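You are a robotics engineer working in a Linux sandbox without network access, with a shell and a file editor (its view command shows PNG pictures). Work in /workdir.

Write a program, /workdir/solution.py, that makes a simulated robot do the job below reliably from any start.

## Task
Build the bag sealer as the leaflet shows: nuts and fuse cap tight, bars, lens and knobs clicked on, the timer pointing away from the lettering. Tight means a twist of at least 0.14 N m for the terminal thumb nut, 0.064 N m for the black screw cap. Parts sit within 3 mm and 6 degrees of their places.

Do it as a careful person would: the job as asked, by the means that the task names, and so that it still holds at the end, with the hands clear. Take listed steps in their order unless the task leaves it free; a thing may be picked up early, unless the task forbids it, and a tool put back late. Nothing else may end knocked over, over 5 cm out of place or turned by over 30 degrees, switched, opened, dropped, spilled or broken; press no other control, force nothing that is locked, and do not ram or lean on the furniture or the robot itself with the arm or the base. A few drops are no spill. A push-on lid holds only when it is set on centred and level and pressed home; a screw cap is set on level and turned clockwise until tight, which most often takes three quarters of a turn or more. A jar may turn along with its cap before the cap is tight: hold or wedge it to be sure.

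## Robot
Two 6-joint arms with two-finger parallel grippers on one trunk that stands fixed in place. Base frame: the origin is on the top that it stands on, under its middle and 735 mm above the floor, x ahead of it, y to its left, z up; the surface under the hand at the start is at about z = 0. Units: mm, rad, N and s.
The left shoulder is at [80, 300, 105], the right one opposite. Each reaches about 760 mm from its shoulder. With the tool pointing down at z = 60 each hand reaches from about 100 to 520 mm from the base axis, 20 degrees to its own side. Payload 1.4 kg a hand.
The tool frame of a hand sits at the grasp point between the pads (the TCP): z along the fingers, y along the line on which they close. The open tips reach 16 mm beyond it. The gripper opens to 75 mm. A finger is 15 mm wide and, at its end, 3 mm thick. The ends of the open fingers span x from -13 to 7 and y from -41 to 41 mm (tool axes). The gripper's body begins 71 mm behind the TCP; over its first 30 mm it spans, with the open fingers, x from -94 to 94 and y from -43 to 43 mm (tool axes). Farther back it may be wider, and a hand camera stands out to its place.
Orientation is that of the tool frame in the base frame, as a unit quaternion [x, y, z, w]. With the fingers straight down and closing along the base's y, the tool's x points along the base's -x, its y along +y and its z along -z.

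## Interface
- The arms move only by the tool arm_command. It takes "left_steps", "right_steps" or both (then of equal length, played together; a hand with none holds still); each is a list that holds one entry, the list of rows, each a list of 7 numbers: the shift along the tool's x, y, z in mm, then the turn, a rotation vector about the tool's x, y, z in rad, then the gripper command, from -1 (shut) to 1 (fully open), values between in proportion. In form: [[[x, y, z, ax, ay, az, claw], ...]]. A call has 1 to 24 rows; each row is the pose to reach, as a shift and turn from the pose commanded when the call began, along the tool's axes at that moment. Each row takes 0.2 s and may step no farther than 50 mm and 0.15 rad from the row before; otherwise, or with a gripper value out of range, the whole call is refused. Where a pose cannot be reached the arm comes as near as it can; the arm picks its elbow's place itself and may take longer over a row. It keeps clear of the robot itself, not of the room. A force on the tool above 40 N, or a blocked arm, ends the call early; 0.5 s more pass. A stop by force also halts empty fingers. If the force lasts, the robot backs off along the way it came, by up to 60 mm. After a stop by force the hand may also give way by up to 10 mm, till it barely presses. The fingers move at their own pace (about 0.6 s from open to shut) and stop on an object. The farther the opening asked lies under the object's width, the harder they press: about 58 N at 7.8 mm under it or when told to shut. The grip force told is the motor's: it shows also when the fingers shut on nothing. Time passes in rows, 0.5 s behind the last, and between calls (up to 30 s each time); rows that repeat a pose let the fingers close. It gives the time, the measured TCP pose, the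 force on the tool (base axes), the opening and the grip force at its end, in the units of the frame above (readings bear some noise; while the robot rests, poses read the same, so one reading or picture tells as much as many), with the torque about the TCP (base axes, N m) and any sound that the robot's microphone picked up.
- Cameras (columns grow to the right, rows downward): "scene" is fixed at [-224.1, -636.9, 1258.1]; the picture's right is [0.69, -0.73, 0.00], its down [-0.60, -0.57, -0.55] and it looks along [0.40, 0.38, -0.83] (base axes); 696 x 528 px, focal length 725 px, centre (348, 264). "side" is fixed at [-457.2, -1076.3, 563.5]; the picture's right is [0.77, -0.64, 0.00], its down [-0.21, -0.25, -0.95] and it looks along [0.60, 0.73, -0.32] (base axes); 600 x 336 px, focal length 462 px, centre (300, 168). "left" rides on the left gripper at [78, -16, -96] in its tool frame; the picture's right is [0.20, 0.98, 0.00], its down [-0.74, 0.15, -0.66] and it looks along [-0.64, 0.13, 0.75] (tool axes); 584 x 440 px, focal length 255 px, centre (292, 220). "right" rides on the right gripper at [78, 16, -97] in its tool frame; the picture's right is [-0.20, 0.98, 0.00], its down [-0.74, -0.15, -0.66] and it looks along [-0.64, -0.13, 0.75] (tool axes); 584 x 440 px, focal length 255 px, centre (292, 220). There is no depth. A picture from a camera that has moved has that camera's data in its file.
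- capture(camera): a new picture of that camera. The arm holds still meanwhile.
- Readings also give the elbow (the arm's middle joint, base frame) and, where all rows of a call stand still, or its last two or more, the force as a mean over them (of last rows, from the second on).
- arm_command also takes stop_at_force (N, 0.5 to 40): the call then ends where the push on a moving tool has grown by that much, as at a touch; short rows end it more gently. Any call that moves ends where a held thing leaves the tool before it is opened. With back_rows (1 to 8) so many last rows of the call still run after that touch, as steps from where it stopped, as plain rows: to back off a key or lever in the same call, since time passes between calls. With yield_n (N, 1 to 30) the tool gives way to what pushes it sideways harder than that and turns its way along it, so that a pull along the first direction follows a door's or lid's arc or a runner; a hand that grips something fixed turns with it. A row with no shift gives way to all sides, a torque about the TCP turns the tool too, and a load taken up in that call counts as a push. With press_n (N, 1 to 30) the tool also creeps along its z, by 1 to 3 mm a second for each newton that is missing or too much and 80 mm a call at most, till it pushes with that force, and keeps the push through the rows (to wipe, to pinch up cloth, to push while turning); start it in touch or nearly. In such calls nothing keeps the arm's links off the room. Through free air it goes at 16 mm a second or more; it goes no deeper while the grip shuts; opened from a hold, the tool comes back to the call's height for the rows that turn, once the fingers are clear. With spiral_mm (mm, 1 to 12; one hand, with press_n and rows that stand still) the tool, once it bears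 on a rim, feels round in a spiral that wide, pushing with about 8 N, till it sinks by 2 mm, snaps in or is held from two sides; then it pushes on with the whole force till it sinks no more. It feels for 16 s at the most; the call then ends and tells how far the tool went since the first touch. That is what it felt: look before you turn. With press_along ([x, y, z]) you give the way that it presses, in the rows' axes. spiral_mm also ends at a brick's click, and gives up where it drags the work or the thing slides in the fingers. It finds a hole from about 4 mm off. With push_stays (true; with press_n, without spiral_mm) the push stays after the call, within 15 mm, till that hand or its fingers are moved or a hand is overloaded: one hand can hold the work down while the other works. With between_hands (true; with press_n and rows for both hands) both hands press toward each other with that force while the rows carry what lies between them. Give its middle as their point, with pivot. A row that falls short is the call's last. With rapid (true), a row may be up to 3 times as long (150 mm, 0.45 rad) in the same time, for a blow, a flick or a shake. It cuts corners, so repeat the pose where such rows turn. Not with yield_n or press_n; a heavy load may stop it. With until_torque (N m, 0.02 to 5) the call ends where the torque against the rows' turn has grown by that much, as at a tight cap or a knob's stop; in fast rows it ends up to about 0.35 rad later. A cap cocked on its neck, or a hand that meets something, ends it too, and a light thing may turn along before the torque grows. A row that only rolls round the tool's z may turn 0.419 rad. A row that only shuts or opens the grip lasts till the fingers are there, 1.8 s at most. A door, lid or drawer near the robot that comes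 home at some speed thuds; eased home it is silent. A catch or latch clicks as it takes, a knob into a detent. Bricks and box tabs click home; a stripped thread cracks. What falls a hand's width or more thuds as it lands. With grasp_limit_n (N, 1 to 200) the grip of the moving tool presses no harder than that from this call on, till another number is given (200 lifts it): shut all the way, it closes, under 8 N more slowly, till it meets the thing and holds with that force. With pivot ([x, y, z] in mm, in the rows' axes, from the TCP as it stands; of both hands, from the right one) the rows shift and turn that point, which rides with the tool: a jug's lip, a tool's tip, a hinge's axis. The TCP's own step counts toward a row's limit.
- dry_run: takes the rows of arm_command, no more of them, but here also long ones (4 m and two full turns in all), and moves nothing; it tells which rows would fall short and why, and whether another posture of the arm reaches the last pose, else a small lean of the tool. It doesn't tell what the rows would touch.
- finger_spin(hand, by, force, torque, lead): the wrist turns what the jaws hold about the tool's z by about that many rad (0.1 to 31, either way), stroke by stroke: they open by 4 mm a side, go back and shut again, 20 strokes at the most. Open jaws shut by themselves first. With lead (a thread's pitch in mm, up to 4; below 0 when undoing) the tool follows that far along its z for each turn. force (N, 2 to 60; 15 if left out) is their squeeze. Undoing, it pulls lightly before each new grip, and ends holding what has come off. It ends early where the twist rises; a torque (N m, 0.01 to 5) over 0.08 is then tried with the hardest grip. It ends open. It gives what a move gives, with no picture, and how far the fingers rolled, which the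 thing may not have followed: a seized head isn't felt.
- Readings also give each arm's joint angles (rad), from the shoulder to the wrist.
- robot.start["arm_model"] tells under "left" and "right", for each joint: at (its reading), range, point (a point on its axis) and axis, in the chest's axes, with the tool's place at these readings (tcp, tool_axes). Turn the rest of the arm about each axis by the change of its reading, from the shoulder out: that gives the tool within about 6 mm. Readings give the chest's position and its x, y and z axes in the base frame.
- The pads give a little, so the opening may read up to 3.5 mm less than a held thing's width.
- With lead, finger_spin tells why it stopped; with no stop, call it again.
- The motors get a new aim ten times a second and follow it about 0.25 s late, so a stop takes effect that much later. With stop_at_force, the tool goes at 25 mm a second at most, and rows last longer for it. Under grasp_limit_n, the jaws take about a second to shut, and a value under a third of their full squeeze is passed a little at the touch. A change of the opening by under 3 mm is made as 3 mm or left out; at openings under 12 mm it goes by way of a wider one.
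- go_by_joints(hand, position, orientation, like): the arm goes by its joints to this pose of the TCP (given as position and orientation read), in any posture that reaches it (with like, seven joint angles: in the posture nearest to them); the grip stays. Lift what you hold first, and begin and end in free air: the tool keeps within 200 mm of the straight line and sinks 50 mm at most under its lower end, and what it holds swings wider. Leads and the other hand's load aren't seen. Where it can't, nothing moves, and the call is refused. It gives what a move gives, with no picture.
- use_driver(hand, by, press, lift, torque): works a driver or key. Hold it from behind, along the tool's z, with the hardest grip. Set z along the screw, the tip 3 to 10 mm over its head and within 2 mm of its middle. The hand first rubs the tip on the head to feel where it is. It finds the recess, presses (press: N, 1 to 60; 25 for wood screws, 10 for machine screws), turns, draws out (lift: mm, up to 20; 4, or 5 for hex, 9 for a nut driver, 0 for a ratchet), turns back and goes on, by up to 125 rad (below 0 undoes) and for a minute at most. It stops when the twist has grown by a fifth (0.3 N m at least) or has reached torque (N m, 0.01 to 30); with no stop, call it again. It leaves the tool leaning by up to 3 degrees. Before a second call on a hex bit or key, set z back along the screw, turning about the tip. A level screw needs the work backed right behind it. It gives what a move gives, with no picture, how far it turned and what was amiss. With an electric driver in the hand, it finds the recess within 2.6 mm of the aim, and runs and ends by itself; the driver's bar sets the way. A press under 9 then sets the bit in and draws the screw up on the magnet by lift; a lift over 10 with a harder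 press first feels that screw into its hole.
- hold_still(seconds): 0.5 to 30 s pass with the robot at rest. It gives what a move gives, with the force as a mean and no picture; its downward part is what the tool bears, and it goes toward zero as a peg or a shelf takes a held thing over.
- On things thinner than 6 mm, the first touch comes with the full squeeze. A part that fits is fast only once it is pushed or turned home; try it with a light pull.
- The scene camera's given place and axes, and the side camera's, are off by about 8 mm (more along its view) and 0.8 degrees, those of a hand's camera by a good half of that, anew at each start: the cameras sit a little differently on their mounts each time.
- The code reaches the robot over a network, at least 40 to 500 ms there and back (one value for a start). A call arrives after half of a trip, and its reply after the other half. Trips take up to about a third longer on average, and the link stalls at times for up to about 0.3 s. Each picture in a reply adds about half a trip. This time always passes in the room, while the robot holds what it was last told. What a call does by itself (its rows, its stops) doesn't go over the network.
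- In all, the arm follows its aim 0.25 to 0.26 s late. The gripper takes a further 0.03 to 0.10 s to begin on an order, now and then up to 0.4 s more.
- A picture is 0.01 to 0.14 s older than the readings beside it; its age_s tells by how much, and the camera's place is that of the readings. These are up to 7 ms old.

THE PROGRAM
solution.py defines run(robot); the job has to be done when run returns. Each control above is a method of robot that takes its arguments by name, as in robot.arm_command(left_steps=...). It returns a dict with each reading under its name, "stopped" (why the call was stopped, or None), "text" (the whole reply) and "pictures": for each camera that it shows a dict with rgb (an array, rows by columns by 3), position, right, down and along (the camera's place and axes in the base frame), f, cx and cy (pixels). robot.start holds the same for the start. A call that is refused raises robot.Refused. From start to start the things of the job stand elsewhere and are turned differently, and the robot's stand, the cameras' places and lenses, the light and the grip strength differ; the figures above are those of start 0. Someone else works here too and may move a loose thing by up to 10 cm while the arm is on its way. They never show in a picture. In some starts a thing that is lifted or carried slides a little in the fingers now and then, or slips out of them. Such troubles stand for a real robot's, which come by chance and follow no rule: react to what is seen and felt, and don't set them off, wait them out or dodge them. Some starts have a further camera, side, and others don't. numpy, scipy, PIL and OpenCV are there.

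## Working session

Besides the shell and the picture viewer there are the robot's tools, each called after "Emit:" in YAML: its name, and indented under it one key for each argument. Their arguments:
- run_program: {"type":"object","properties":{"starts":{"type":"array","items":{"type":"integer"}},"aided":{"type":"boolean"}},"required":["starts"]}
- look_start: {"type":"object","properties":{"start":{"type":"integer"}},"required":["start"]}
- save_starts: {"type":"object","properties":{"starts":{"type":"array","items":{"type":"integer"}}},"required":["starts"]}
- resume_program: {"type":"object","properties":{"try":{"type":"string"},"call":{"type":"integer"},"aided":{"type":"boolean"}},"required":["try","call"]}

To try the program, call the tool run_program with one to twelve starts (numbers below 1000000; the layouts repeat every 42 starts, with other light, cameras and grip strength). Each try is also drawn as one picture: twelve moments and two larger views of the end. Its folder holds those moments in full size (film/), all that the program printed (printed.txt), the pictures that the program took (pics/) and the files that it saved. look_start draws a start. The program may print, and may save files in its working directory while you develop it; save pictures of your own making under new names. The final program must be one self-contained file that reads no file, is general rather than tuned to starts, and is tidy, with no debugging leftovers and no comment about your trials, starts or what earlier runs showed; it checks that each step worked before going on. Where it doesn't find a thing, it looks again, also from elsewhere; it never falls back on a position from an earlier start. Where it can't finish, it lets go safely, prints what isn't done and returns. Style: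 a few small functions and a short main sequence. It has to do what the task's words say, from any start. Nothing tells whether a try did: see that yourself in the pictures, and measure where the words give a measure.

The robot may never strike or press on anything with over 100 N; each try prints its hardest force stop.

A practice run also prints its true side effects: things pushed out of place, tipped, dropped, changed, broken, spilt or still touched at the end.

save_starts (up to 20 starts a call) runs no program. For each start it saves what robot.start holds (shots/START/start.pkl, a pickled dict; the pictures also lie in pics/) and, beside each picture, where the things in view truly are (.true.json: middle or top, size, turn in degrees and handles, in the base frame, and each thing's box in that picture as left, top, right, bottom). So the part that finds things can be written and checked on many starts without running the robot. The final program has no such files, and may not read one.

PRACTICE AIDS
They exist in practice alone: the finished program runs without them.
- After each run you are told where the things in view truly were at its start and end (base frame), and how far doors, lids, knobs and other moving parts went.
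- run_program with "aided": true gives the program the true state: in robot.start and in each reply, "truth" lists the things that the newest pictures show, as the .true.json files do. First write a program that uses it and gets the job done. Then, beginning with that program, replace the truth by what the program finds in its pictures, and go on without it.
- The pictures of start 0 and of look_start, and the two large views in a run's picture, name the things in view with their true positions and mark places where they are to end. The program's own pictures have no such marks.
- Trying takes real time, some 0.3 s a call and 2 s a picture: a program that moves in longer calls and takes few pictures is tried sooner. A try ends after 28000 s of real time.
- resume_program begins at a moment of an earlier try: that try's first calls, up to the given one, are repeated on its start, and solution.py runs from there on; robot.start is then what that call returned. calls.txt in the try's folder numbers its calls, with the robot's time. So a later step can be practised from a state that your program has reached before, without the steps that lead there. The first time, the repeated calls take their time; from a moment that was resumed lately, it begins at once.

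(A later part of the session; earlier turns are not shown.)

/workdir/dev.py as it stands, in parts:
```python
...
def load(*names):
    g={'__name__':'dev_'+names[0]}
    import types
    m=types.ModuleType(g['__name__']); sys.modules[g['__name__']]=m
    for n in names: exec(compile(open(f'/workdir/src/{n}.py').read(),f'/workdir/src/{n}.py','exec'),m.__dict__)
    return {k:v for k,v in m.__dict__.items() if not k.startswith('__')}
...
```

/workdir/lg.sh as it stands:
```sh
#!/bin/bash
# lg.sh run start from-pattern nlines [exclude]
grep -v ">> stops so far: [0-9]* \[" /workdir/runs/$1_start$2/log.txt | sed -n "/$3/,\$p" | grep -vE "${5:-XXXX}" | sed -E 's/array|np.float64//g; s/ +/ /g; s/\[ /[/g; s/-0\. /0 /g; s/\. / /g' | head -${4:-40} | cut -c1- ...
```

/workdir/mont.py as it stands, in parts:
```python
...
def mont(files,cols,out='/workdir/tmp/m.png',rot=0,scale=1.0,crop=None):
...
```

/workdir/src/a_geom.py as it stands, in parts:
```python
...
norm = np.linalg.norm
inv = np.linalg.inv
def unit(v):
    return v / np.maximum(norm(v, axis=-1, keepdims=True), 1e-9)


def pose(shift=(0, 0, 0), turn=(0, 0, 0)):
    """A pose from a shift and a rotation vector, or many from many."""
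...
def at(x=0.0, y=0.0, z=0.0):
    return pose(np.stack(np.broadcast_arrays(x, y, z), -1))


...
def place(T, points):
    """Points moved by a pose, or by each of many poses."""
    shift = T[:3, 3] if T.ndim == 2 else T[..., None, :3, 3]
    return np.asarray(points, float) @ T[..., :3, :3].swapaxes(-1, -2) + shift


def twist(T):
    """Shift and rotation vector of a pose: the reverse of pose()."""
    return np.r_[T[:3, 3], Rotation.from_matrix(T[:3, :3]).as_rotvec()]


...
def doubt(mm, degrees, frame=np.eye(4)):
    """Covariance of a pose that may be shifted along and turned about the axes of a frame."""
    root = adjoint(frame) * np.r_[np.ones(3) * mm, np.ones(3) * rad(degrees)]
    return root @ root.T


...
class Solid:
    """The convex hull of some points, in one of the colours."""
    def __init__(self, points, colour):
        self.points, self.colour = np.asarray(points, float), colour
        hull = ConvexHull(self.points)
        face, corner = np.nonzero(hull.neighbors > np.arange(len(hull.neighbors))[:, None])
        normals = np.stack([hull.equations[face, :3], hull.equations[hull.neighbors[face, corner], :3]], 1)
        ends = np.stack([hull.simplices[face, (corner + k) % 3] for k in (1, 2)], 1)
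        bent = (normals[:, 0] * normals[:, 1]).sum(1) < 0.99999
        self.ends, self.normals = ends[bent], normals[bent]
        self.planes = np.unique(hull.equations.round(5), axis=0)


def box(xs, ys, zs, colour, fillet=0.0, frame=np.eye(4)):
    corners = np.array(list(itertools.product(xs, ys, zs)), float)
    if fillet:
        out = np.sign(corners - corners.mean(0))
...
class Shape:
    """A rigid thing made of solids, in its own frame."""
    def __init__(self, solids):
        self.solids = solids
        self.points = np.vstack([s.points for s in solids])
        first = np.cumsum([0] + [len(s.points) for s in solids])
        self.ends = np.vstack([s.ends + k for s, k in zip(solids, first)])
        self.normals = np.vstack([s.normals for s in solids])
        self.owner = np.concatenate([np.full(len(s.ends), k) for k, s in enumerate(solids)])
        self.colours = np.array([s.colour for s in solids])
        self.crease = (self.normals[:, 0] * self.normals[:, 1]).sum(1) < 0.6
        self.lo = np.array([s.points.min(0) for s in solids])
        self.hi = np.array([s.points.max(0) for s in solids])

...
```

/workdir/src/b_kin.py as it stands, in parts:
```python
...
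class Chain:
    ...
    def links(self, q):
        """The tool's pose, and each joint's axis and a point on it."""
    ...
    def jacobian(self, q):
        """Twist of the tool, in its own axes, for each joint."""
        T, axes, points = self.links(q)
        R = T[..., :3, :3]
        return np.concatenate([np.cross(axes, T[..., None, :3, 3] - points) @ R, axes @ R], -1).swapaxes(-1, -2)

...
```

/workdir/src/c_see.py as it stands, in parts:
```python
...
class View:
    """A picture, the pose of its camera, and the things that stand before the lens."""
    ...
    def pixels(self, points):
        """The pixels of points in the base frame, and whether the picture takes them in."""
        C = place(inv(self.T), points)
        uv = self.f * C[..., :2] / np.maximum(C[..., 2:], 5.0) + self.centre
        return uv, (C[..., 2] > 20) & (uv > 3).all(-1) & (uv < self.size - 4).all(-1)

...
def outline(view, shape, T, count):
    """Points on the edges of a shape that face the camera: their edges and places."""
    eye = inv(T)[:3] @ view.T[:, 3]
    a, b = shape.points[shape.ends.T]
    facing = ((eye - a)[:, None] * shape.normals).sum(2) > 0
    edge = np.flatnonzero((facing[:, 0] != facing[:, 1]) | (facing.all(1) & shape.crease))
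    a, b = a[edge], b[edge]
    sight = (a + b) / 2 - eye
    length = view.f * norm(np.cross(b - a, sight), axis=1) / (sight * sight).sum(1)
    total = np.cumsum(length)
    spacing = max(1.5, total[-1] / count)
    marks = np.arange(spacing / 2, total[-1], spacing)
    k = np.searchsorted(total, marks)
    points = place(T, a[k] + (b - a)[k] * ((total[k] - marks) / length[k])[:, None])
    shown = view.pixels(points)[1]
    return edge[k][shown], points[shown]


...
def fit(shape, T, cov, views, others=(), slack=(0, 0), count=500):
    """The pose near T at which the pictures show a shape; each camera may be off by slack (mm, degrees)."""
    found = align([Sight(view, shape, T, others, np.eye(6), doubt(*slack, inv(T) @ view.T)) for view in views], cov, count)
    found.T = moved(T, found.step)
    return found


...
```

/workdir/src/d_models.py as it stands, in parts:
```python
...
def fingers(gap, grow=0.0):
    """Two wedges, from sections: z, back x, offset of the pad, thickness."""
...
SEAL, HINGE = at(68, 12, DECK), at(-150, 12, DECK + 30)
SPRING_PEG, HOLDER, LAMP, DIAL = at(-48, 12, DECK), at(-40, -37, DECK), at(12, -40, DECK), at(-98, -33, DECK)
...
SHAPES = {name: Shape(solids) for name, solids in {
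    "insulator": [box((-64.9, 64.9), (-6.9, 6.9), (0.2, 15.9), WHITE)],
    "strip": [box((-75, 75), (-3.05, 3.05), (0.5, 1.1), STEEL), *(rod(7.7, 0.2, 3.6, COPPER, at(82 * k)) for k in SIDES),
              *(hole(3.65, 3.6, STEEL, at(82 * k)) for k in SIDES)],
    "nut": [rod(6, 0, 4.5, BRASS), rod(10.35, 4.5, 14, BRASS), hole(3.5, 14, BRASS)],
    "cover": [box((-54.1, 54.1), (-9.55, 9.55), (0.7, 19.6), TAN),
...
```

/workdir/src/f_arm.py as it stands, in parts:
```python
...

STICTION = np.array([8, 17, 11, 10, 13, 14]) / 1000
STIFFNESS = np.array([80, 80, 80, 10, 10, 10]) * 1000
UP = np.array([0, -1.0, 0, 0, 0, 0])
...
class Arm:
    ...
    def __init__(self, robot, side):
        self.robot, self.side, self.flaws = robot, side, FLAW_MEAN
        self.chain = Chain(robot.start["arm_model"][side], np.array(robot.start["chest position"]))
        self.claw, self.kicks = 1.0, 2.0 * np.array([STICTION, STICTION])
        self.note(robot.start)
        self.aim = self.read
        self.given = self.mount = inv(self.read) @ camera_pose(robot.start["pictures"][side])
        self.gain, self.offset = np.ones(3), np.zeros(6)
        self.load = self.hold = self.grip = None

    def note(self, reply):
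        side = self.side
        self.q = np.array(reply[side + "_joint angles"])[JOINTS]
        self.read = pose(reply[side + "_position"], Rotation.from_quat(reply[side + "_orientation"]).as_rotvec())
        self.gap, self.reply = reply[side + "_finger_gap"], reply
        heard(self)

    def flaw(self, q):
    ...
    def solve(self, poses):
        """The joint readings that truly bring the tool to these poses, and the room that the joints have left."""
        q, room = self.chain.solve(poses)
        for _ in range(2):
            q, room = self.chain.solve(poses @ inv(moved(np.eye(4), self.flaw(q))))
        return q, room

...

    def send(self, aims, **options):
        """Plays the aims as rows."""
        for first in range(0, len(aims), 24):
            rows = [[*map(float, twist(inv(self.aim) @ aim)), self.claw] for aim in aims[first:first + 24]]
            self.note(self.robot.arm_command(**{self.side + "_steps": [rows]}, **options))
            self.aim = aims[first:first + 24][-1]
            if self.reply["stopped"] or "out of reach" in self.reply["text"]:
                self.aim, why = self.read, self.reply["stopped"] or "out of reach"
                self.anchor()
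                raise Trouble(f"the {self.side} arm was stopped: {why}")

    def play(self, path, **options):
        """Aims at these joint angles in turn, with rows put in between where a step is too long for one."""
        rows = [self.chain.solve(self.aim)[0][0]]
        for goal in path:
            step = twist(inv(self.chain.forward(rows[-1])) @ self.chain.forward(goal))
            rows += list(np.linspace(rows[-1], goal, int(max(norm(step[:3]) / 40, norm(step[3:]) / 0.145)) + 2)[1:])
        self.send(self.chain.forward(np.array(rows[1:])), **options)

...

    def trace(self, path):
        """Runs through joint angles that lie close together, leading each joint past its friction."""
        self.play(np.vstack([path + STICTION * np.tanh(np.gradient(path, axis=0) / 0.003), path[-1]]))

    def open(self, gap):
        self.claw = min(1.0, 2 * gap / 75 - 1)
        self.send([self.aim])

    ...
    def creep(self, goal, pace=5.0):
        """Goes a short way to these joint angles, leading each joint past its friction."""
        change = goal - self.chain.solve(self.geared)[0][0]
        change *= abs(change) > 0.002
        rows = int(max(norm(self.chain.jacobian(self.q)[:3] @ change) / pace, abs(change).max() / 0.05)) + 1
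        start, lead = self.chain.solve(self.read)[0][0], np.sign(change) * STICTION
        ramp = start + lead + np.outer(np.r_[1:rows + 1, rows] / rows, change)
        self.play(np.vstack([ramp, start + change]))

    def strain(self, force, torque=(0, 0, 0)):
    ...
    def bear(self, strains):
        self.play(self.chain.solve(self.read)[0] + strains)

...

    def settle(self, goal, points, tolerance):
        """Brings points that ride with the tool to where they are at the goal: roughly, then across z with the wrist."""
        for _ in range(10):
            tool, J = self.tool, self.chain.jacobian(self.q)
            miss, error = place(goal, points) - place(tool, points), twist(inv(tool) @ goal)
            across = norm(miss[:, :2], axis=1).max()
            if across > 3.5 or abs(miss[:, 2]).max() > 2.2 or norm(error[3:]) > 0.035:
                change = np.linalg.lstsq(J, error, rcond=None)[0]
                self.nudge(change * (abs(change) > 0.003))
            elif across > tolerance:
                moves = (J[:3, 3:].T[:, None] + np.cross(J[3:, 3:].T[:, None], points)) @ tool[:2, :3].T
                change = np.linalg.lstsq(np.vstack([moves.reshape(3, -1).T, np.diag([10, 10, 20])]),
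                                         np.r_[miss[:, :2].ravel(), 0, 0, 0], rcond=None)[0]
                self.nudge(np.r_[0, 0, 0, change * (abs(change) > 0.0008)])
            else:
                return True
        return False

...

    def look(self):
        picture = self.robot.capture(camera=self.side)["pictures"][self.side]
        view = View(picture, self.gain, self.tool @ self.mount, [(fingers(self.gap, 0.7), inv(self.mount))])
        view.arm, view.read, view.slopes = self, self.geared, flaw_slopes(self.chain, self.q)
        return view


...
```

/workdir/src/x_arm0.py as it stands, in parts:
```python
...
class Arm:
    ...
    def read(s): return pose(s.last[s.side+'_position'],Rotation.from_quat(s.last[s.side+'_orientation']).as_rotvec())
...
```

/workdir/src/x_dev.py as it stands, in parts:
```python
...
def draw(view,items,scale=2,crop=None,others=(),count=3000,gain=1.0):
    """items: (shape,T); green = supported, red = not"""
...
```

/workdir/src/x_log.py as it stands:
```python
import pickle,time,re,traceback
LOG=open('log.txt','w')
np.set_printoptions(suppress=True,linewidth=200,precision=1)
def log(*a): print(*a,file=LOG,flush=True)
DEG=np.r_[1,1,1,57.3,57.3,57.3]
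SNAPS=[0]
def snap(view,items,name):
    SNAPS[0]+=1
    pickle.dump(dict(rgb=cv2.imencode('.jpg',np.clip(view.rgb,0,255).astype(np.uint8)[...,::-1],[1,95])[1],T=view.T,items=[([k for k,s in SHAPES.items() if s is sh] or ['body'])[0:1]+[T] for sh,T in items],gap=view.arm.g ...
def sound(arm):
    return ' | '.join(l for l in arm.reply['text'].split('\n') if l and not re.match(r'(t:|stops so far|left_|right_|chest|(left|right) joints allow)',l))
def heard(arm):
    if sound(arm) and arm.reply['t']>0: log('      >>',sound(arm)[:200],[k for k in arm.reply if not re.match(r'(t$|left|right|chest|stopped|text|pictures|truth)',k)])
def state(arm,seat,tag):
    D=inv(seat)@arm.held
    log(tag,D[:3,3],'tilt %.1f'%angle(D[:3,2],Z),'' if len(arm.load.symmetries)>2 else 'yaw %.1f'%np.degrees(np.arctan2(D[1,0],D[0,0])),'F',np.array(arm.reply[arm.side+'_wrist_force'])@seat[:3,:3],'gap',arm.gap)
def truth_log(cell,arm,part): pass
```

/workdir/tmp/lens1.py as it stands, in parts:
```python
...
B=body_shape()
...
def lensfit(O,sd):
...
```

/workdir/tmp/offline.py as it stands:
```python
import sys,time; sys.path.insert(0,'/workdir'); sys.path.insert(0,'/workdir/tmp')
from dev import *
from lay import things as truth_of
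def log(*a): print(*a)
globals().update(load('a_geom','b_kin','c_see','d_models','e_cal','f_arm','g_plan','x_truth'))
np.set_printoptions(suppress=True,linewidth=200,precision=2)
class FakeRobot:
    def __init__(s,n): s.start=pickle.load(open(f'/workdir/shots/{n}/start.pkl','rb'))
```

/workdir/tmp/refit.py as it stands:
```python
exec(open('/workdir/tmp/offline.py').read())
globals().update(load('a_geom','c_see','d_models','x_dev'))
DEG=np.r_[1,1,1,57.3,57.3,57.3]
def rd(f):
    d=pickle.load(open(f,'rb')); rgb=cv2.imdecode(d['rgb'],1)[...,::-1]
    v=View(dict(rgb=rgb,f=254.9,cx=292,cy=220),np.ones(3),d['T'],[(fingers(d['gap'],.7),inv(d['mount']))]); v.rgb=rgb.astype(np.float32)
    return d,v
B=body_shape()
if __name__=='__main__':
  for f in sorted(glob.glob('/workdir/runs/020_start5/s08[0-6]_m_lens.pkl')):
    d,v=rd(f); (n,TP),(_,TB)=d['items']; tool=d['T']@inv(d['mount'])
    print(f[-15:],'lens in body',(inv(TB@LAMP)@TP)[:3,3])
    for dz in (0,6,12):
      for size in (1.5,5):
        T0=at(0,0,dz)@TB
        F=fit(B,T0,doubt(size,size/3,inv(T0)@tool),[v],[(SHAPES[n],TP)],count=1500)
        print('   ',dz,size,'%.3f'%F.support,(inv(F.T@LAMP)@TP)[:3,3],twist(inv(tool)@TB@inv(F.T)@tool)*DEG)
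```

View /workdir/tmp/m.png

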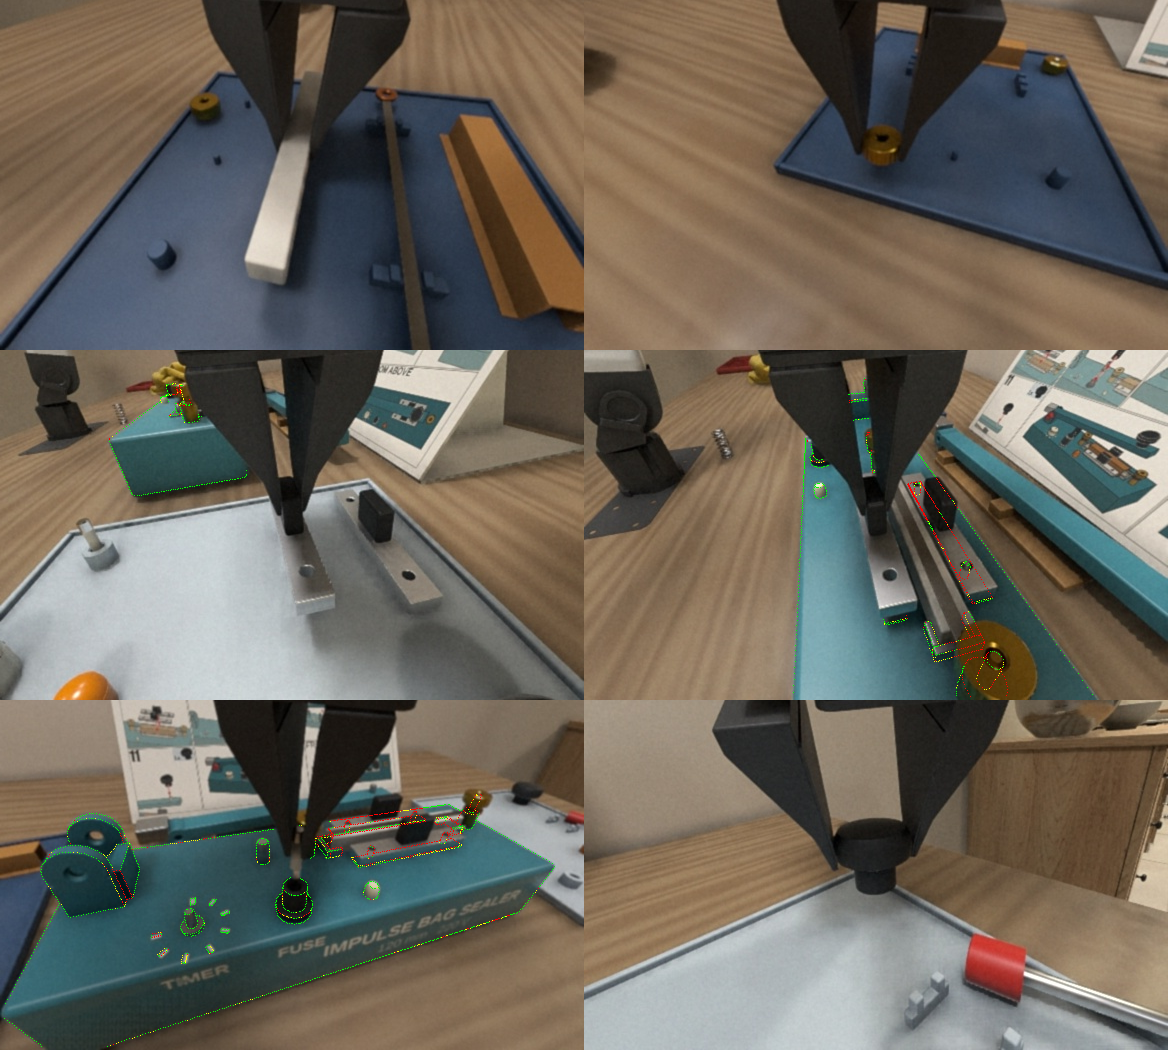

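```bash
cd /workdir; cat > tmp/refit4.py <<'E'
exec(open('/workdir/tmp/refit.py').read().split("if __name__")[0])
seats=[('insulator',SEAL),('strip',SEAL@at(0,0,15.7)),('nut',SEAL@at(82,0,19.3)),('nut',SEAL@at(-82,0,19.3)),('bar',SEAL@at(0,18.8,1.4)),('bar',SEAL@at(0,-18.8,1.4))]
ims=[]; rng=np.random.default_rng(0)
for name in ('081','082'):
    d,v=rd(f'/workdir/runs/020_start5/s{name}_m_lens.pkl'); (n,TP),(_,TB)=d['items']; tool=d['T']@inv(d['mount']); R=[]
    for k in range(30):
        P=pose(TP[:3,3]); T0=P@pose(rng.normal(size=3)*[2,2,5]+[0,0,5],rng.normal(size=3)*.04)@inv(P)@TB
        O=[(SHAPES[n],TP)]+[(SHAPES[a],T0@b) for a,b in seats]
        F=fit(B,T0,doubt(2,1,inv(T0)@tool),[v],O,count=1500); R.append((F.support,F.T))
    R.sort(key=lambda r:-r[0])
    for s,T in R[:6]+R[-2:]: print(name,'%.3f'%s,(inv(T@LAMP)@TP)[:3,3],twist(inv(tool)@TB@inv(T)@tool)*DEG)
    T=R[0][1]; ims.append(draw(v,[(B,T)],2,(120,0,480,330),others=[(SHAPES[n],TP)]+[(SHAPES[a],T@b) for a,b in seats]))
mont(ims,2)
E
python3 tmp/refit4.py
```

```text
081 0.667 [ 4.16  1.27 46.96] [-0.19  0.24  0.02  0.4  -0.29  0.23]
081 0.664 [ 4.18  0.86 47.33] [ 0.26 -0.07 -0.24  0.37 -0.54  0.37]
081 0.662 [ 4.38  1.3  47.1 ] [-0.35  0.09 -0.15  0.36 -0.19  0.19]
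081 0.657 [ 4.38  1.36 47.05] [-0.41  0.14 -0.12  0.38 -0.18  0.17]
081 0.646 [ 4.16  1.45 46.44] [-0.49  0.34  0.48  0.3  -0.17  0.12]
081 0.644 [ 3.69  0.01 46.62] [ 1.13 -0.43  0.72 -0.06 -1.03  0.51]
081 0.444 [ 2.2   1.89 41.68] [-0.29  2.74  5.44  2.4  -1.71  0.73]
081 0.443 [ 7.92  1.37 43.55] [-5.3  -3.84  2.47 -4.16  4.68 -1.59]
082 0.564 [ 0.31 -2.2   9.13] [ 0.27  0.04  2.92 -0.53 -2.19  0.77]
082 0.559 [ 0.51 -1.17 12.08] [-0.15  1.22 -0.21  1.84 -1.17  0.69]
082 0.557 [ 0.31 -2.2   9.25] [ 0.3   0.05  2.81 -0.47 -2.17  0.79]
082 0.554 [ 0.73 -1.12 11.92] [-0.46  1.04 -0.12  1.66 -0.91  0.56]
082 0.553 [0.21 0.07 6.98] [-2.7   2.34  4.41  1.31  0.87  0.15]
082 0.547 [ 0.46 -2.03 11.75] [ 0.48  0.47  0.31  1.19 -1.49  0.96]
082 0.347 [ 0.64 -1.82  0.05] [-2.52  1.52 11.61  2.92 -2.05  0.34]
082 0.317 [-3.06 -4.94  8.57] [ 5.49  1.65  4.81  3.1  -6.04  0.5 ]
```

View /workdir/tmp/m.png

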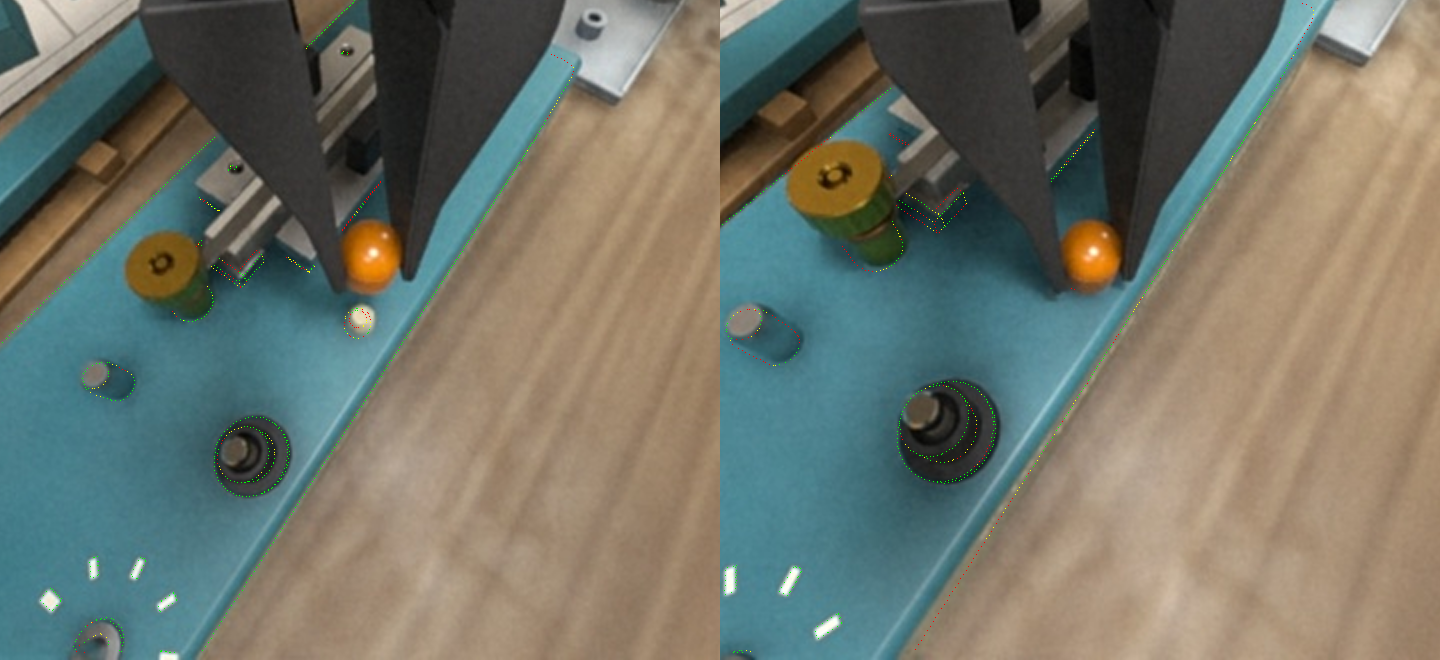

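```bash
cd /workdir; cat > tmp/lens2.py <<'E'
src=open('/workdir/tmp/lens1.py').read().split("if __name__")[0]; exec(src)
def rd(f):
    d=pickle.load(open(f,'rb')); rgb=cv2.imdecode(d['rgb'],1)[...,::-1]
    v=View(dict(rgb=rgb,f=254.9,cx=292,cy=220),np.ones(3),d['T'],[(fingers(d['gap'],.7),inv(d['mount']))]); v.rgb=rgb.astype(np.float32)
    return d,v
for run in sys.argv[1:]:
  O={}
  for f in sorted(glob.glob(f'/workdir/runs/{run}/s*_m_*.pkl')):
    d,v=rd(f); TB=d['items'][1][1]; side='right' if d['mount'][1,3]>0 else 'left'
    if v.pixels(place(TB,B.points))[1].mean()<.3 or (len(O.get(side,[])) and norm(O[side][-1]['v'].T[:3,3]-v.T[:3,3])<15): continue
    F=fit(B,TB,doubt(3,1,inv(TB)@v.T),[v],count=800)
    if F.support>.3: O.setdefault(side,[]).append(dict(v=v,T=F.T,f=f))
  for side in O:
    out=[lensfit([dict(o) for o in O[side]],np.array(sd)) for sd in ([1e-6]*5,[.05,1e-6,1e-6,1e-6,1e-6],[.05,.05,1e-6,1e-6,1e-6],[.05,.05,.02,.02,1e-6])]
    print(run,side,len(O[side]),' | '.join('%.3f '%sup+str((L*[100,100,255,255,100])[:4]) for L,sup,e in out),flush=True)
E
(python3 tmp/lens2.py 020_start5 > tmp/o1.txt & python3 tmp/lens2.py 020_start0 020_start1 > tmp/o2.txt; wait); cat tmp/o1.txt tmp/o2.txt; cat runs/020_start5/pics/*right*.json | tr '}' '\n' | grep -o '"f": [0-9.]*' | sort | uniq -c
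```

```text
020_start5 left 10 0.524 [0. 0. 0. 0.] | 0.522 [0.22 0.   0.   0.  ] | 0.525 [0.35 0.3  0.   0.  ] | 0.524 [0.28 0.31 0.51 0.1 ]
020_start5 right 11 0.470 [-0.  0.  0.  0.] | 0.469 [-1.93  0.   -0.    0.  ] | 0.471 [-1.34  1.21  0.    0.  ] | 0.468 [ 0.11  0.56 -0.03  9.09]
020_start0 left 5 0.648 [ 0. -0. -0. -0.] | 0.645 [ 0.56  0.   -0.   -0.  ] | 0.645 [ 0.6  0.1 -0.  -0. ] | 0.644 [ 0.35  0.65 -0.64 -2.47]
020_start1 left 12 0.511 [ 0. -0. -0. -0.] | 0.511 [-0.02 -0.   -0.   -0.  ] | 0.508 [-0.01 -0.26 -0.   -0.  ] | 0.503 [ -4.25  -0.31   0.84 -11.71]
020_start1 right 9 0.430 [ 0. -0. -0. -0.] | 0.428 [ 0.41 -0.   -0.    0.  ] | 0.430 [-0.06 -0.27 -0.   -0.  ] | 0.431 [ 0.84 -0.71 -0.79  3.22]
    113 "f": 254.9
```

```bash
cd /workdir; cat > tmp/refit5.py <<'E'
exec(open('/workdir/tmp/refit.py').read().split("if __name__")[0])
seats=[('insulator',SEAL),('strip',SEAL@at(0,0,15.7)),('nut',SEAL@at(82,0,19.3)),('nut',SEAL@at(-82,0,19.3)),('bar',SEAL@at(0,18.8,1.4)),('bar',SEAL@at(0,-18.8,1.4))]
ims=[]; rng=np.random.default_rng(0); BOX=Shape(B.solids[:1]); FE=Shape(B.solids[1:]+[Solid(place(b,s.points),s.colour) for a,b in seats for s in SHAPES[a].solids])
for name in ('081','082'):
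    d,v=rd(f'/workdir/runs/020_start5/s{name}_m_lens.pkl'); (n,TP),(_,TB)=d['items']; tool=d['T']@inv(d['mount']); R=[]
    for k in range(30):
        P=pose(TP[:3,3]); T0=P@pose(rng.normal(size=3)*[2,2,5]+[0,0,5],rng.normal(size=3)*.04)@inv(P)@TB
        O=[(SHAPES[n],TP),(BOX,T0)]
        F=fit(FE,T0,doubt(4,2,inv(T0)@tool),[v],O,count=1500); F=fit(FE,F.T,doubt(2,1,inv(T0)@tool),[v],O,count=1500); R.append((F.support,F.T))
    R.sort(key=lambda r:-r[0])
    for s,T in R[:4]: print(name,'%.3f'%s,(inv(T@LAMP)@TP)[:3,3],twist(inv(tool)@TB@inv(T)@tool)*DEG,'cam',place(inv(T),v.T[:3,3]))
    T=R[0][1]; ims.append(draw(v,[(BOX,T),(FE,T)],2,(120,0,480,330),others=[(SHAPES[n],TP),(FE,T)]))
mont(ims,2)
E
python3 tmp/refit5.py
```

```text
081 0.638 [ 4.14  0.09 42.28] [ 0.01 -1.49  4.9  -2.42 -2.4  -1.06] cam [-27.37 -71.06 232.73]
081 0.631 [ 3.79  0.81 43.18] [-0.2  -0.3   3.9  -1.11 -1.71 -0.44] cam [-29.04 -66.79 233.99]
081 0.624 [ 4.02  1.28 43.17] [-0.87 -0.07  3.74 -0.88 -1.14 -0.47] cam [-28.22 -65.13 234.43]
081 0.623 [ 4.    1.25 43.14] [-0.82 -0.08  3.79 -0.9  -1.2  -0.47] cam [-28.3  -65.29 234.34]
082 0.566 [ 0.08 -0.05  4.39] [-2.07  1.33  7.14 -2.24 -2.68 -0.6 ] cam [-38.26 -69.24 192.64]
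082 0.556 [ 0.01 -0.11  4.42] [-1.96  1.35  7.14 -2.21 -2.74 -0.57] cam [-38.49 -69.3  192.6 ]
082 0.554 [-0.03  0.03  3.92] [-2.11  1.41  7.6  -2.46 -2.86 -0.66] cam [-38.28 -69.81 192.06]
082 0.547 [0.05 0.05 4.14] [-2.18  1.39  7.37 -2.33 -2.68 -0.66] cam [-38.1  -69.34 192.41]
```

View /workdir/tmp/m.png

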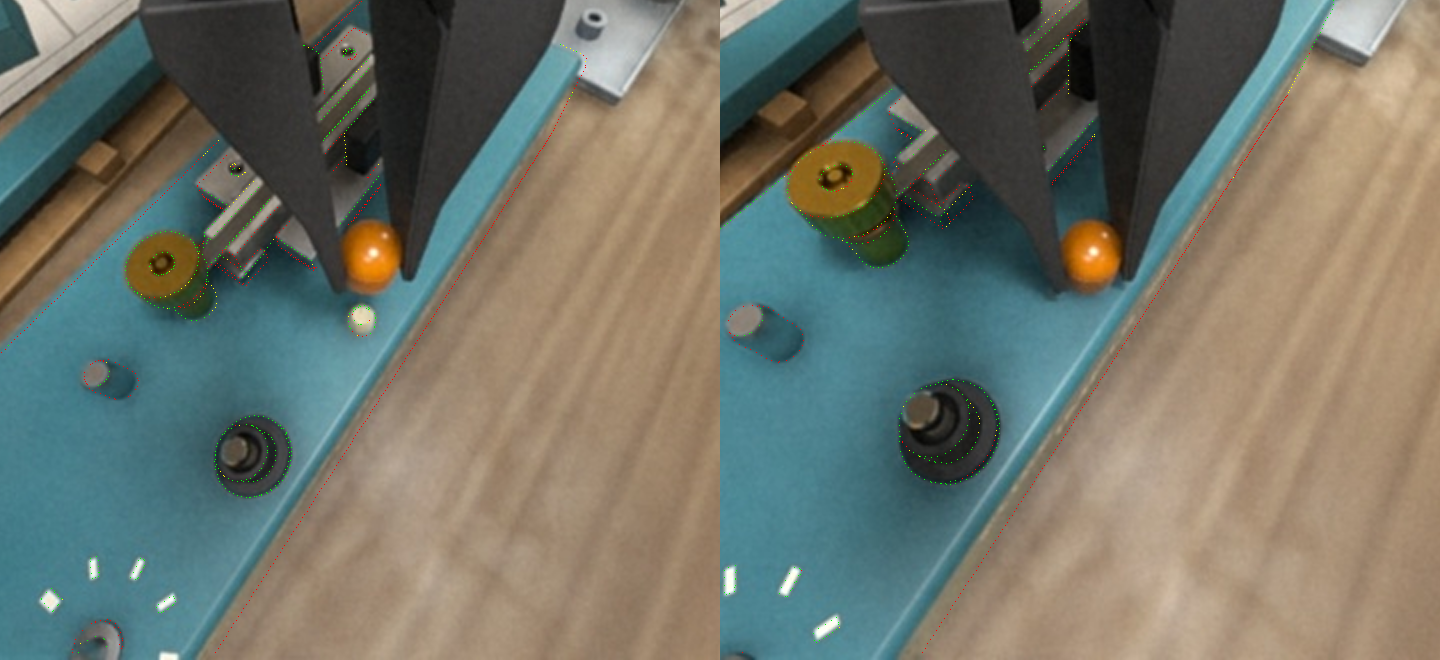

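```bash
cd /workdir; python3 - <<'E'
import re
def sub(f,a,b,n=1):
    s=open(f).read(); assert a in s,(f,a); open(f,'w').write(s.replace(a,b,n))
sub('src/a_geom.py','''        self.planes = np.unique(hull.equations.round(5), axis=0)
''','''        self.planes = np.unique(hull.equations.round(5), axis=0)
        a, b = self.points[self.ends.T]
        offsets = self.points - a[:, None]
        in_face = abs(self.normals @ offsets.swapaxes(1, 2)) < 0.01
        self.broad = (in_face & (norm(np.cross(offsets, unit(b - a)[:, None]), axis=2) > 9)[:, None]).any(2)
''')
sub('src/a_geom.py','''        self.owner =''','''        self.broad = np.vstack([s.broad for s in solids])
        self.owner =''')
sub('src/c_see.py','''    """Points on the edges of a shape that face the camera: their edges and places."""''','''    """Points on the edges that face the camera, but for those of broad faces seen at a graze, which act as mirrors."""''')
sub('src/c_see.py','''    points = place(T, a[k] + (b - a)[k] * ((total[k] - marks) / length[k])[:, None])
    shown = view.pixels(points)[1]
    return edge[k][shown], points[shown]''','''    edge, points = edge[k], a[k] + (b - a)[k] * ((total[k] - marks) / length[k])[:, None]
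    slant = (unit(eye - points)[:, None] * shape.normals[edge]).sum(2)
    shown = view.pixels(place(T, points))[1] & ~(shape.broad[edge] & (slant > 0) & (slant < 0.2)).any(1)
    return edge[shown], place(T, points[shown])''')
E
python3 tmp/refit4.py; (python3 tmp/lens1.py 2 10 > tmp/o1.txt & python3 tmp/lens1.py 9 16 > tmp/o2.txt; wait); cat tmp/o1.txt tmp/o2.txt
```

```text
081 0.709 [ 3.84  0.85 42.61] [-0.54 -0.3   4.41 -1.12 -1.33 -0.29]
081 0.693 [ 3.8   0.78 42.57] [-0.47 -0.34  4.47 -1.16 -1.35 -0.28]
081 0.676 [ 3.86  0.93 42.97] [-0.56 -0.22  4.04 -0.99 -1.18 -0.27]
081 0.664 [ 3.62  0.07 42.68] [ 0.27 -0.75  4.56 -1.32 -1.7  -0.11]
081 0.664 [ 3.73  0.27 42.78] [ 0.04 -0.66  4.39 -1.25 -1.53 -0.16]
081 0.661 [ 3.93  0.8  42.86] [-0.53 -0.4   4.16 -1.1  -1.24 -0.29]
081 0.441 [ 3.6   2.48 42.46] [-1.93  1.51  4.22  0.43 -0.06  0.13]
081 0.364 [ 6.87  2.1  46.66] [-3.84 -1.94 -0.48 -1.95  3.41 -2.38]
082 0.639 [-0.1  -0.29  4.13] [-1.89  1.3   7.46 -2.24 -2.54 -0.42]
082 0.633 [ 0.06 -0.37  4.63] [-1.88  1.17  6.95 -2.06 -2.33 -0.4 ]
082 0.627 [-0.04 -0.23  4.07] [-2.03  1.29  7.49 -2.29 -2.4  -0.5 ]
082 0.625 [-0.06 -0.29  4.23] [-1.93  1.29  7.35 -2.2  -2.42 -0.42]
082 0.619 [-0.04 -0.3   4.17] [-1.96  1.25  7.4  -2.25 -2.4  -0.46]
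082 0.619 [ 0.02 -0.22  3.88] [-2.15  1.21  7.65 -2.43 -2.32 -0.57]
082 0.265 [-0.43 -3.39  9.46] [ 0.74 -1.7   2.88 -5.03  0.83  0.43]
082 0.204 [-0.23 -3.94 10.36] [ 3.1   0.81  2.45  5.54 -5.22 -2.89]
2 left 9 0.727 [ 0. -0. -0. -0.] | 0.726 [ 0.41 -0.03 -0.   -0.  ] | 0.725 [ 0.72 -0.12 -1.69  1.53]
2 right 10 0.737 [0. 0. 0. 0.] | 0.735 [0.41 0.18 0.   0.  ] | 0.735 [0.55 0.17 0.55 0.8 ]
10 left 11 0.676 [-0.  0. -0. -0.] | 0.676 [ 0.16  0.29 -0.   -0.  ] | 0.674 [-0.43  0.26  0.42 -1.45]
10 right 11 0.737 [ 0.  0. -0. -0.] | 0.737 [ 0.16  0.1  -0.   -0.  ] | 0.736 [ 0.13  0.13 -0.15 -0.29]
9 left 9 0.732 [-0.  0. -0. -0.] | 0.733 [-0.02  0.05 -0.   -0.  ] | 0.729 [-0.25  0.07 -0.37 -1.35]
9 right 10 0.743 [-0.  0.  0.  0.] | 0.743 [-0.11  0.03  0.   -0.  ] | 0.742 [-0.14  0.04  0.21 -0.13]
16 left 11 0.722 [-0.  0. -0. -0.] | 0.723 [ 0.05  0.22 -0.   -0.  ] | 0.722 [ 0.02  0.25 -0.26 -0.04]
16 right 10 0.720 [-0.  0.  0.  0.] | 0.719 [-0.14  0.05  0.    0.  ] | 0.718 [ 0.12 -0.01  0.34  1.09]
```

```bash
cd /workdir; for s in 0 5; do ./lg.sh 020 $s "^stroke" 60 ">>|locate" | grep -E "stroke|TRUE" | head -34 | sed -E 's/gap [0-9.]+ [0-9.]+//; s/TRUE nut//' | paste - - | cut -c1-200; done; grep -h "== knob" -A22 runs/020_start1/log.txt | grep -v ">>\|locate" | cut -c1-140 | tail -12
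```

```text
stroke left 180.0 lean 8	  (([-0.2, -0.2, 5.6]), 0, (140.0))
 stroke 0  torque [0.02, -0.03, 0.02] F [1.7, -1.3, 3.5] lag [2.2 2 11.9 -14.2 6.4 -5.2] t 418.2	  (([-0.2, -0.2, 4.6]), 0, (-32.0))
 stroke 1  torque [0.02, 0.05, 0.01] F [2.1, -0.6, 2.3] lag [-1.8 -7.2 12.9 -12.3 -0.3 -6.3] t 437.9	  (([-0.2, -0.2, 4.6]), 0, (166.0))
 stroke 2  torque [-0.07, -0.08, 0.03] F [-0.4, 0.9, 1.3] lag [1.8 -2.3 11.6 -12.4 9.8 -2.2] t 460.0	  (([-0.2, -0.2, 4.6]), 0, (-7.0))
 stroke 3  torque [0.02, 0.02, 0.08] F [2.8, -2.2, 2.6] lag [2.3 -4.8 12.3 -13.9 4.7 -4.2] t 479.9	  (([-0.2, -0.2, 3.6]), 0, (-178.0))
 stroke 4  torque [0.02, -0.1, 0.11] F [0.5, -0.7, 3.1] lag [1.7 -0.9 12.6 -9.4 3.1 -4.9] t 502.1	  (([-0.2, -0.2, 3.6]), 0, (16.0))
 stroke 5  torque [0.0, 0.03, 0.0] F [3.1, -2.0, 3.8] lag [0 -3.9 12.9 -13.1 2.8 -2.9] t 529.5	  (([-0.2, -0.2, 3.6]), 0, (-156.0))
 stroke 6  torque [-0.04, 0.04, 0.0] F [-0.5, -0.1, 2.4] lag [3.3 -2.5 11.6 -11.5 6.7 -1.1] t 552.0	  (([-0.2, -0.2, 2.6]), 0, (33.0))
 stroke 7  torque [-0.02, -0.11, -0.01] F [-1.2, 1.8, 0.4] lag [-0.2 2.4 5.2 -8.3 -3.8 -4.3] t 572.8	  (([-0.2, -0.2, 2.6]), 0, (-135.0))
 stroke 8  torque [-0.01, -0.09, 0.04] F [1.6, -0.8, 3.0] lag [0.4 -1.7 6.4 -9.2 -2.3 -5.3] t 592.6	  (([-0.2, -0.2, 1.6]), 0, (54.0))
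 stroke 9  torque [-0.02, -0.02, 0.01] F [0.9, 0.0, 1.3] lag [3.8 -1.3 7.7 -8.7 10 -3.9] t 614.2	  (([-0.2, -0.2, 1.6]), 0, (-114.0))
 stroke 10  torque [0.02, -0.1, 0.04] F [2.0, -0.7, 3.0] lag [0 -1.6 7.3 -9.8 -2.5 -8.4] t 634.3	  (([-0.2, -0.2, 1.6]), 0, (76.0))
 stroke 11  torque [-0.04, -0.02, -0.03] F [2.7, -2.9, 3.0] lag [3.7 -3.8 11.9 -13.9 4.1 4.3] t 654.9	  (([-0.2, -0.2, 0.6]), 0, (-96.0))
 stroke 12  torque [0.01, -0.04, 0.0] F [1.1, 0.3, 0.9] lag [-0.3 -0.5 5.5 -3.7 5.3 -7.2] t 675.4	  (([-0.2, -0.2, 0.6]), 0, (130.0))
 stroke 13  torque [0.01, -0.02, 0.06] F [2.4, -1.4, 1.6] lag [0.9 -4.3 11.7 -13.5 1.3 -9.1] t 695.6	  (([-0.2, -0.2, 0.6]), 0, (128.0))
 stroke 14  torque [-0.07, -0.12, 0.05] F [0.9, 0.3, 2.8] lag [1.1 -3.4 10.4 -11.3 5.8 -10.5] t 715.8	  (([-0.2, -0.2, 0.6]), 0, (127.0))
 stroke 15  torque [-0.08, 0.06, 0.01] F [1.0, -0.3, 0.3] lag [1.3 -2.4 8.4 -9.3 4.3 -9.9] t 736.0	  (([-0.2, -0.2, 0.6]), 0, (126.0))
    measure 0.52 0.52 [-0.8  0.   0.7  0.6 -0.8 -0.3] 
    measure 0.54 0.53 [-0.6 -0.1  0.6  0.4 -0.5 -0.2] 
  miss [ 2.1  1.5 -1.1] tilt 0.7 t 1940.7
    measure 0.53 0.53 [-0.6 -0.   0.6  0.5 -0.7 -0.2] 
  miss [-0.8  1.4 -0.6] tilt 0.6 t 1956.9
    measure 0.52 0.52 [-0.8 -0.1  0.7  0.4 -0.7 -0.2] 
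  miss [ 0.1 -0.3 -0.6] tilt 0.4 t 1958.8
  lined [-1.6  0.4 17.1] tilt 1.2  F [ 0.3 -1.   0.7] gap 38.2
  lowered [ 0.8  0.9 10.1] tilt 0.4  F [-1.2 -0.5  0.5] gap 38.2
  slid [-0.5  0.7  4.6] tilt 0.8  F [ 2.  -1.   1.6] gap 38.2
  TRUE knob (array([-1.1, -0.5,  7.6]), 11, np.float64(131.0))
  swung [1.1 0.8 9. ] tilt 0.8  F [2.8 0.7 3. ] gap 38.2
```

```bash
cd /workdir; cat > tmp/ed.py <<'E'
def sub(f,a,b,n=1):
    f='/workdir/src/'+f+'.py'; s=open(f).read(); assert a in s,(f,a); open(f,'w').write(s.replace(a,b,n))
def cut(f,a,b,new):
    """replace from marker a up to (not including) marker b"""
    f='/workdir/src/'+f+'.py'; s=open(f).read(); i=s.index(a); j=s.index(b,i+1) if b else len(s); open(f,'w').write(s[:i]+new+s[j:])
E
cp -r src tmp/src_ctx5; python3 - <<'E'
exec(open('/workdir/tmp/ed.py').read())
sub('f_arm','''STICTION = np.array([8, 17, 11, 10, 13, 14]) / 1000
''','''# by how many mrad each motor trails: on its own, and more for each 300 mm at which its joint bears the wrist
FRICTION = np.array([[7.5, -3.85, 2, 8.4, 13, 13], [0, 21.1, 15.2, 34, 0, 0]])
SAG = np.array([[0, 1, -2.5, 0, 0, 0], [0, -3.5, 0, 0, 0, 0]])
''')
sub('f_arm','''        self.claw, self.kicks = 1.0, 2.0 * np.array([STICTION, STICTION])
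''','''        self.claw, self.extra, self.sounds = 1.0, np.zeros((2, 2, 6)), ""
''')
sub('f_arm','''        heard(self)
''','''        self.sounds += str(reply.get("heard", ""))
        heard(self)
''')
sub('f_arm','''    def send(self''','''    def lead(self, q, way):
        """How far ahead the motors must aim for the joints to move this way against their friction."""
        _, axes, points = self.chain.links(q)
        lever = abs((np.cross(Z, points[..., 4:5, :] - points) * axes).sum(-1)) / 300
        return (way * np.maximum(FRICTION[0] + FRICTION[1] * lever, 7.5) + abs(way) * (SAG[0] + SAG[1] * lever)) / 1000

    def send(self''')
cut('f_arm','    def trace(','    def open(','''    def trace(self, path):
        """Runs through joint angles that lie close together, leading each joint past its friction."""
        self.play(path + self.lead(path, np.tanh(np.gradient(path, axis=0) / 0.003)))

''')
sub('f_arm','''        start, lead = self.chain.solve(self.read)[0][0], np.sign(change) * STICTION
        ramp = start + lead + np.outer(np.r_[1:rows + 1, rows] / rows, change)
        self.play(np.vstack([ramp, start + change]))
''','''        start = self.chain.solve(self.read)[0][0]
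        ramp = start + np.outer(np.r_[1:rows + 1, rows] / rows, change)
        self.play(np.vstack([ramp + self.lead(ramp, np.sign(change)), start + change]))
        crept(self,start,change)
''')
cut('f_arm','    def settle(','    def look(','''    def settle(self, goal, points, tolerance, frame=np.eye(4)):
        """Brings points that ride with the tool to where they are at the goal: roughly, then with the wrist across the frame's z."""
        self.extra[0] = 0
        for _ in range(10):
            tool, J = self.tool, self.chain.jacobian(self.q)
            miss, error = (place(goal, points) - place(tool, points)) @ frame[:3, :3], twist(inv(tool) @ goal)
            across = norm(miss[:, :2], axis=1).max()
            if across > 3.5 or abs(miss[:, 2]).max() > 2.2 or norm(error[3:]) > 0.035:
                change = np.linalg.lstsq(J, error, rcond=None)[0]
                self.nudge(change * (abs(change) > 0.003))
            elif across > tolerance:
                moves = (J[:3, 3:].T[:, None] + np.cross(J[3:, 3:].T[:, None], points)) @ tool[:3, :3].T @ frame[:3, :2]
                change = np.linalg.lstsq(np.vstack([moves.reshape(3, -1).T, np.diag([10, 10, 20])]),
                                         np.r_[miss[:, :2].ravel(), 0, 0, 0], rcond=None)[0]
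                self.nudge(np.r_[0, 0, 0, change * (abs(change) > 0.0008)])
            else:
                break
        log('    settled',_,'%.1f'%across,miss[:,2],'extra',(self.extra*1000).reshape(4,6).round().astype(int).tolist() if _>7 else '')

    def nudge(self, change):
        """Turns the joints a little: by leading them past their friction, or for the least steps by a short kick."""
        J, before, way, lag = self.chain.jacobian(self.q), self.geared, np.sign(change), self.lag
        small = abs(change) < 0.006
        kind = small.astype(int), (change > 0).astype(int), range(6)
        lead = self.lead(self.q, way) * (1 + small) + way * self.extra[kind]
        rest = np.where((change == 0) & (abs(lag) < 0.005), lag, change)
        self.bear(np.array([rest + lead + 1.5 * small * change, *[rest + ~small * lead] * 2, rest, rest]))
        short = way * (change - np.linalg.lstsq(J, twist(inv(before) @ self.geared), rcond=None)[0])
        self.extra[kind] += np.clip(np.where(small, 1.2, 0.5) * short, -0.004, 0.004)

''')
E
cat >> src/x_log.py <<'E'
CREEP=open('creep.txt','w')
def crept(arm,start,change):
    print(arm.side,arm.load.name if arm.load else '-',*('%.4f'%v for v in np.r_[start,change,arm.chain.solve(arm.read)[0][0]-start-change,arm.lead(start+change,np.ones(6))]),file=CREEP,flush=True)
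E
grep -n "heard" runs/020_start0/log.txt | head -3; grep -h ">>" runs/020_start*/log.txt | sed -E 's/[0-9.]+/N/g' | sort | uniq -c | sort -rn | head -12 | cut -c1-220
```

```text
    508       >> stops so far: N ['stops so far']
      3       >> heard: snap ['heard']
      2       >> stops so far: N | stopped in row N (right hand): the arm was blocked; the commanded pose is now the measured one ['stops so far']
      1       >> left hand out of reach, approached as far as the arm can: row N (row N: joint N at its end (N is at the shoulder); short by N mm and N rad) []
      1       >> heard: thud | stops so far: N | stopped in row N (left hand): the held thing left the tool; the commanded pose is now the measured one ['heard', 'stops so far']
      1       >> heard: snap | stops so far: N ['heard', 'stops so far']
```

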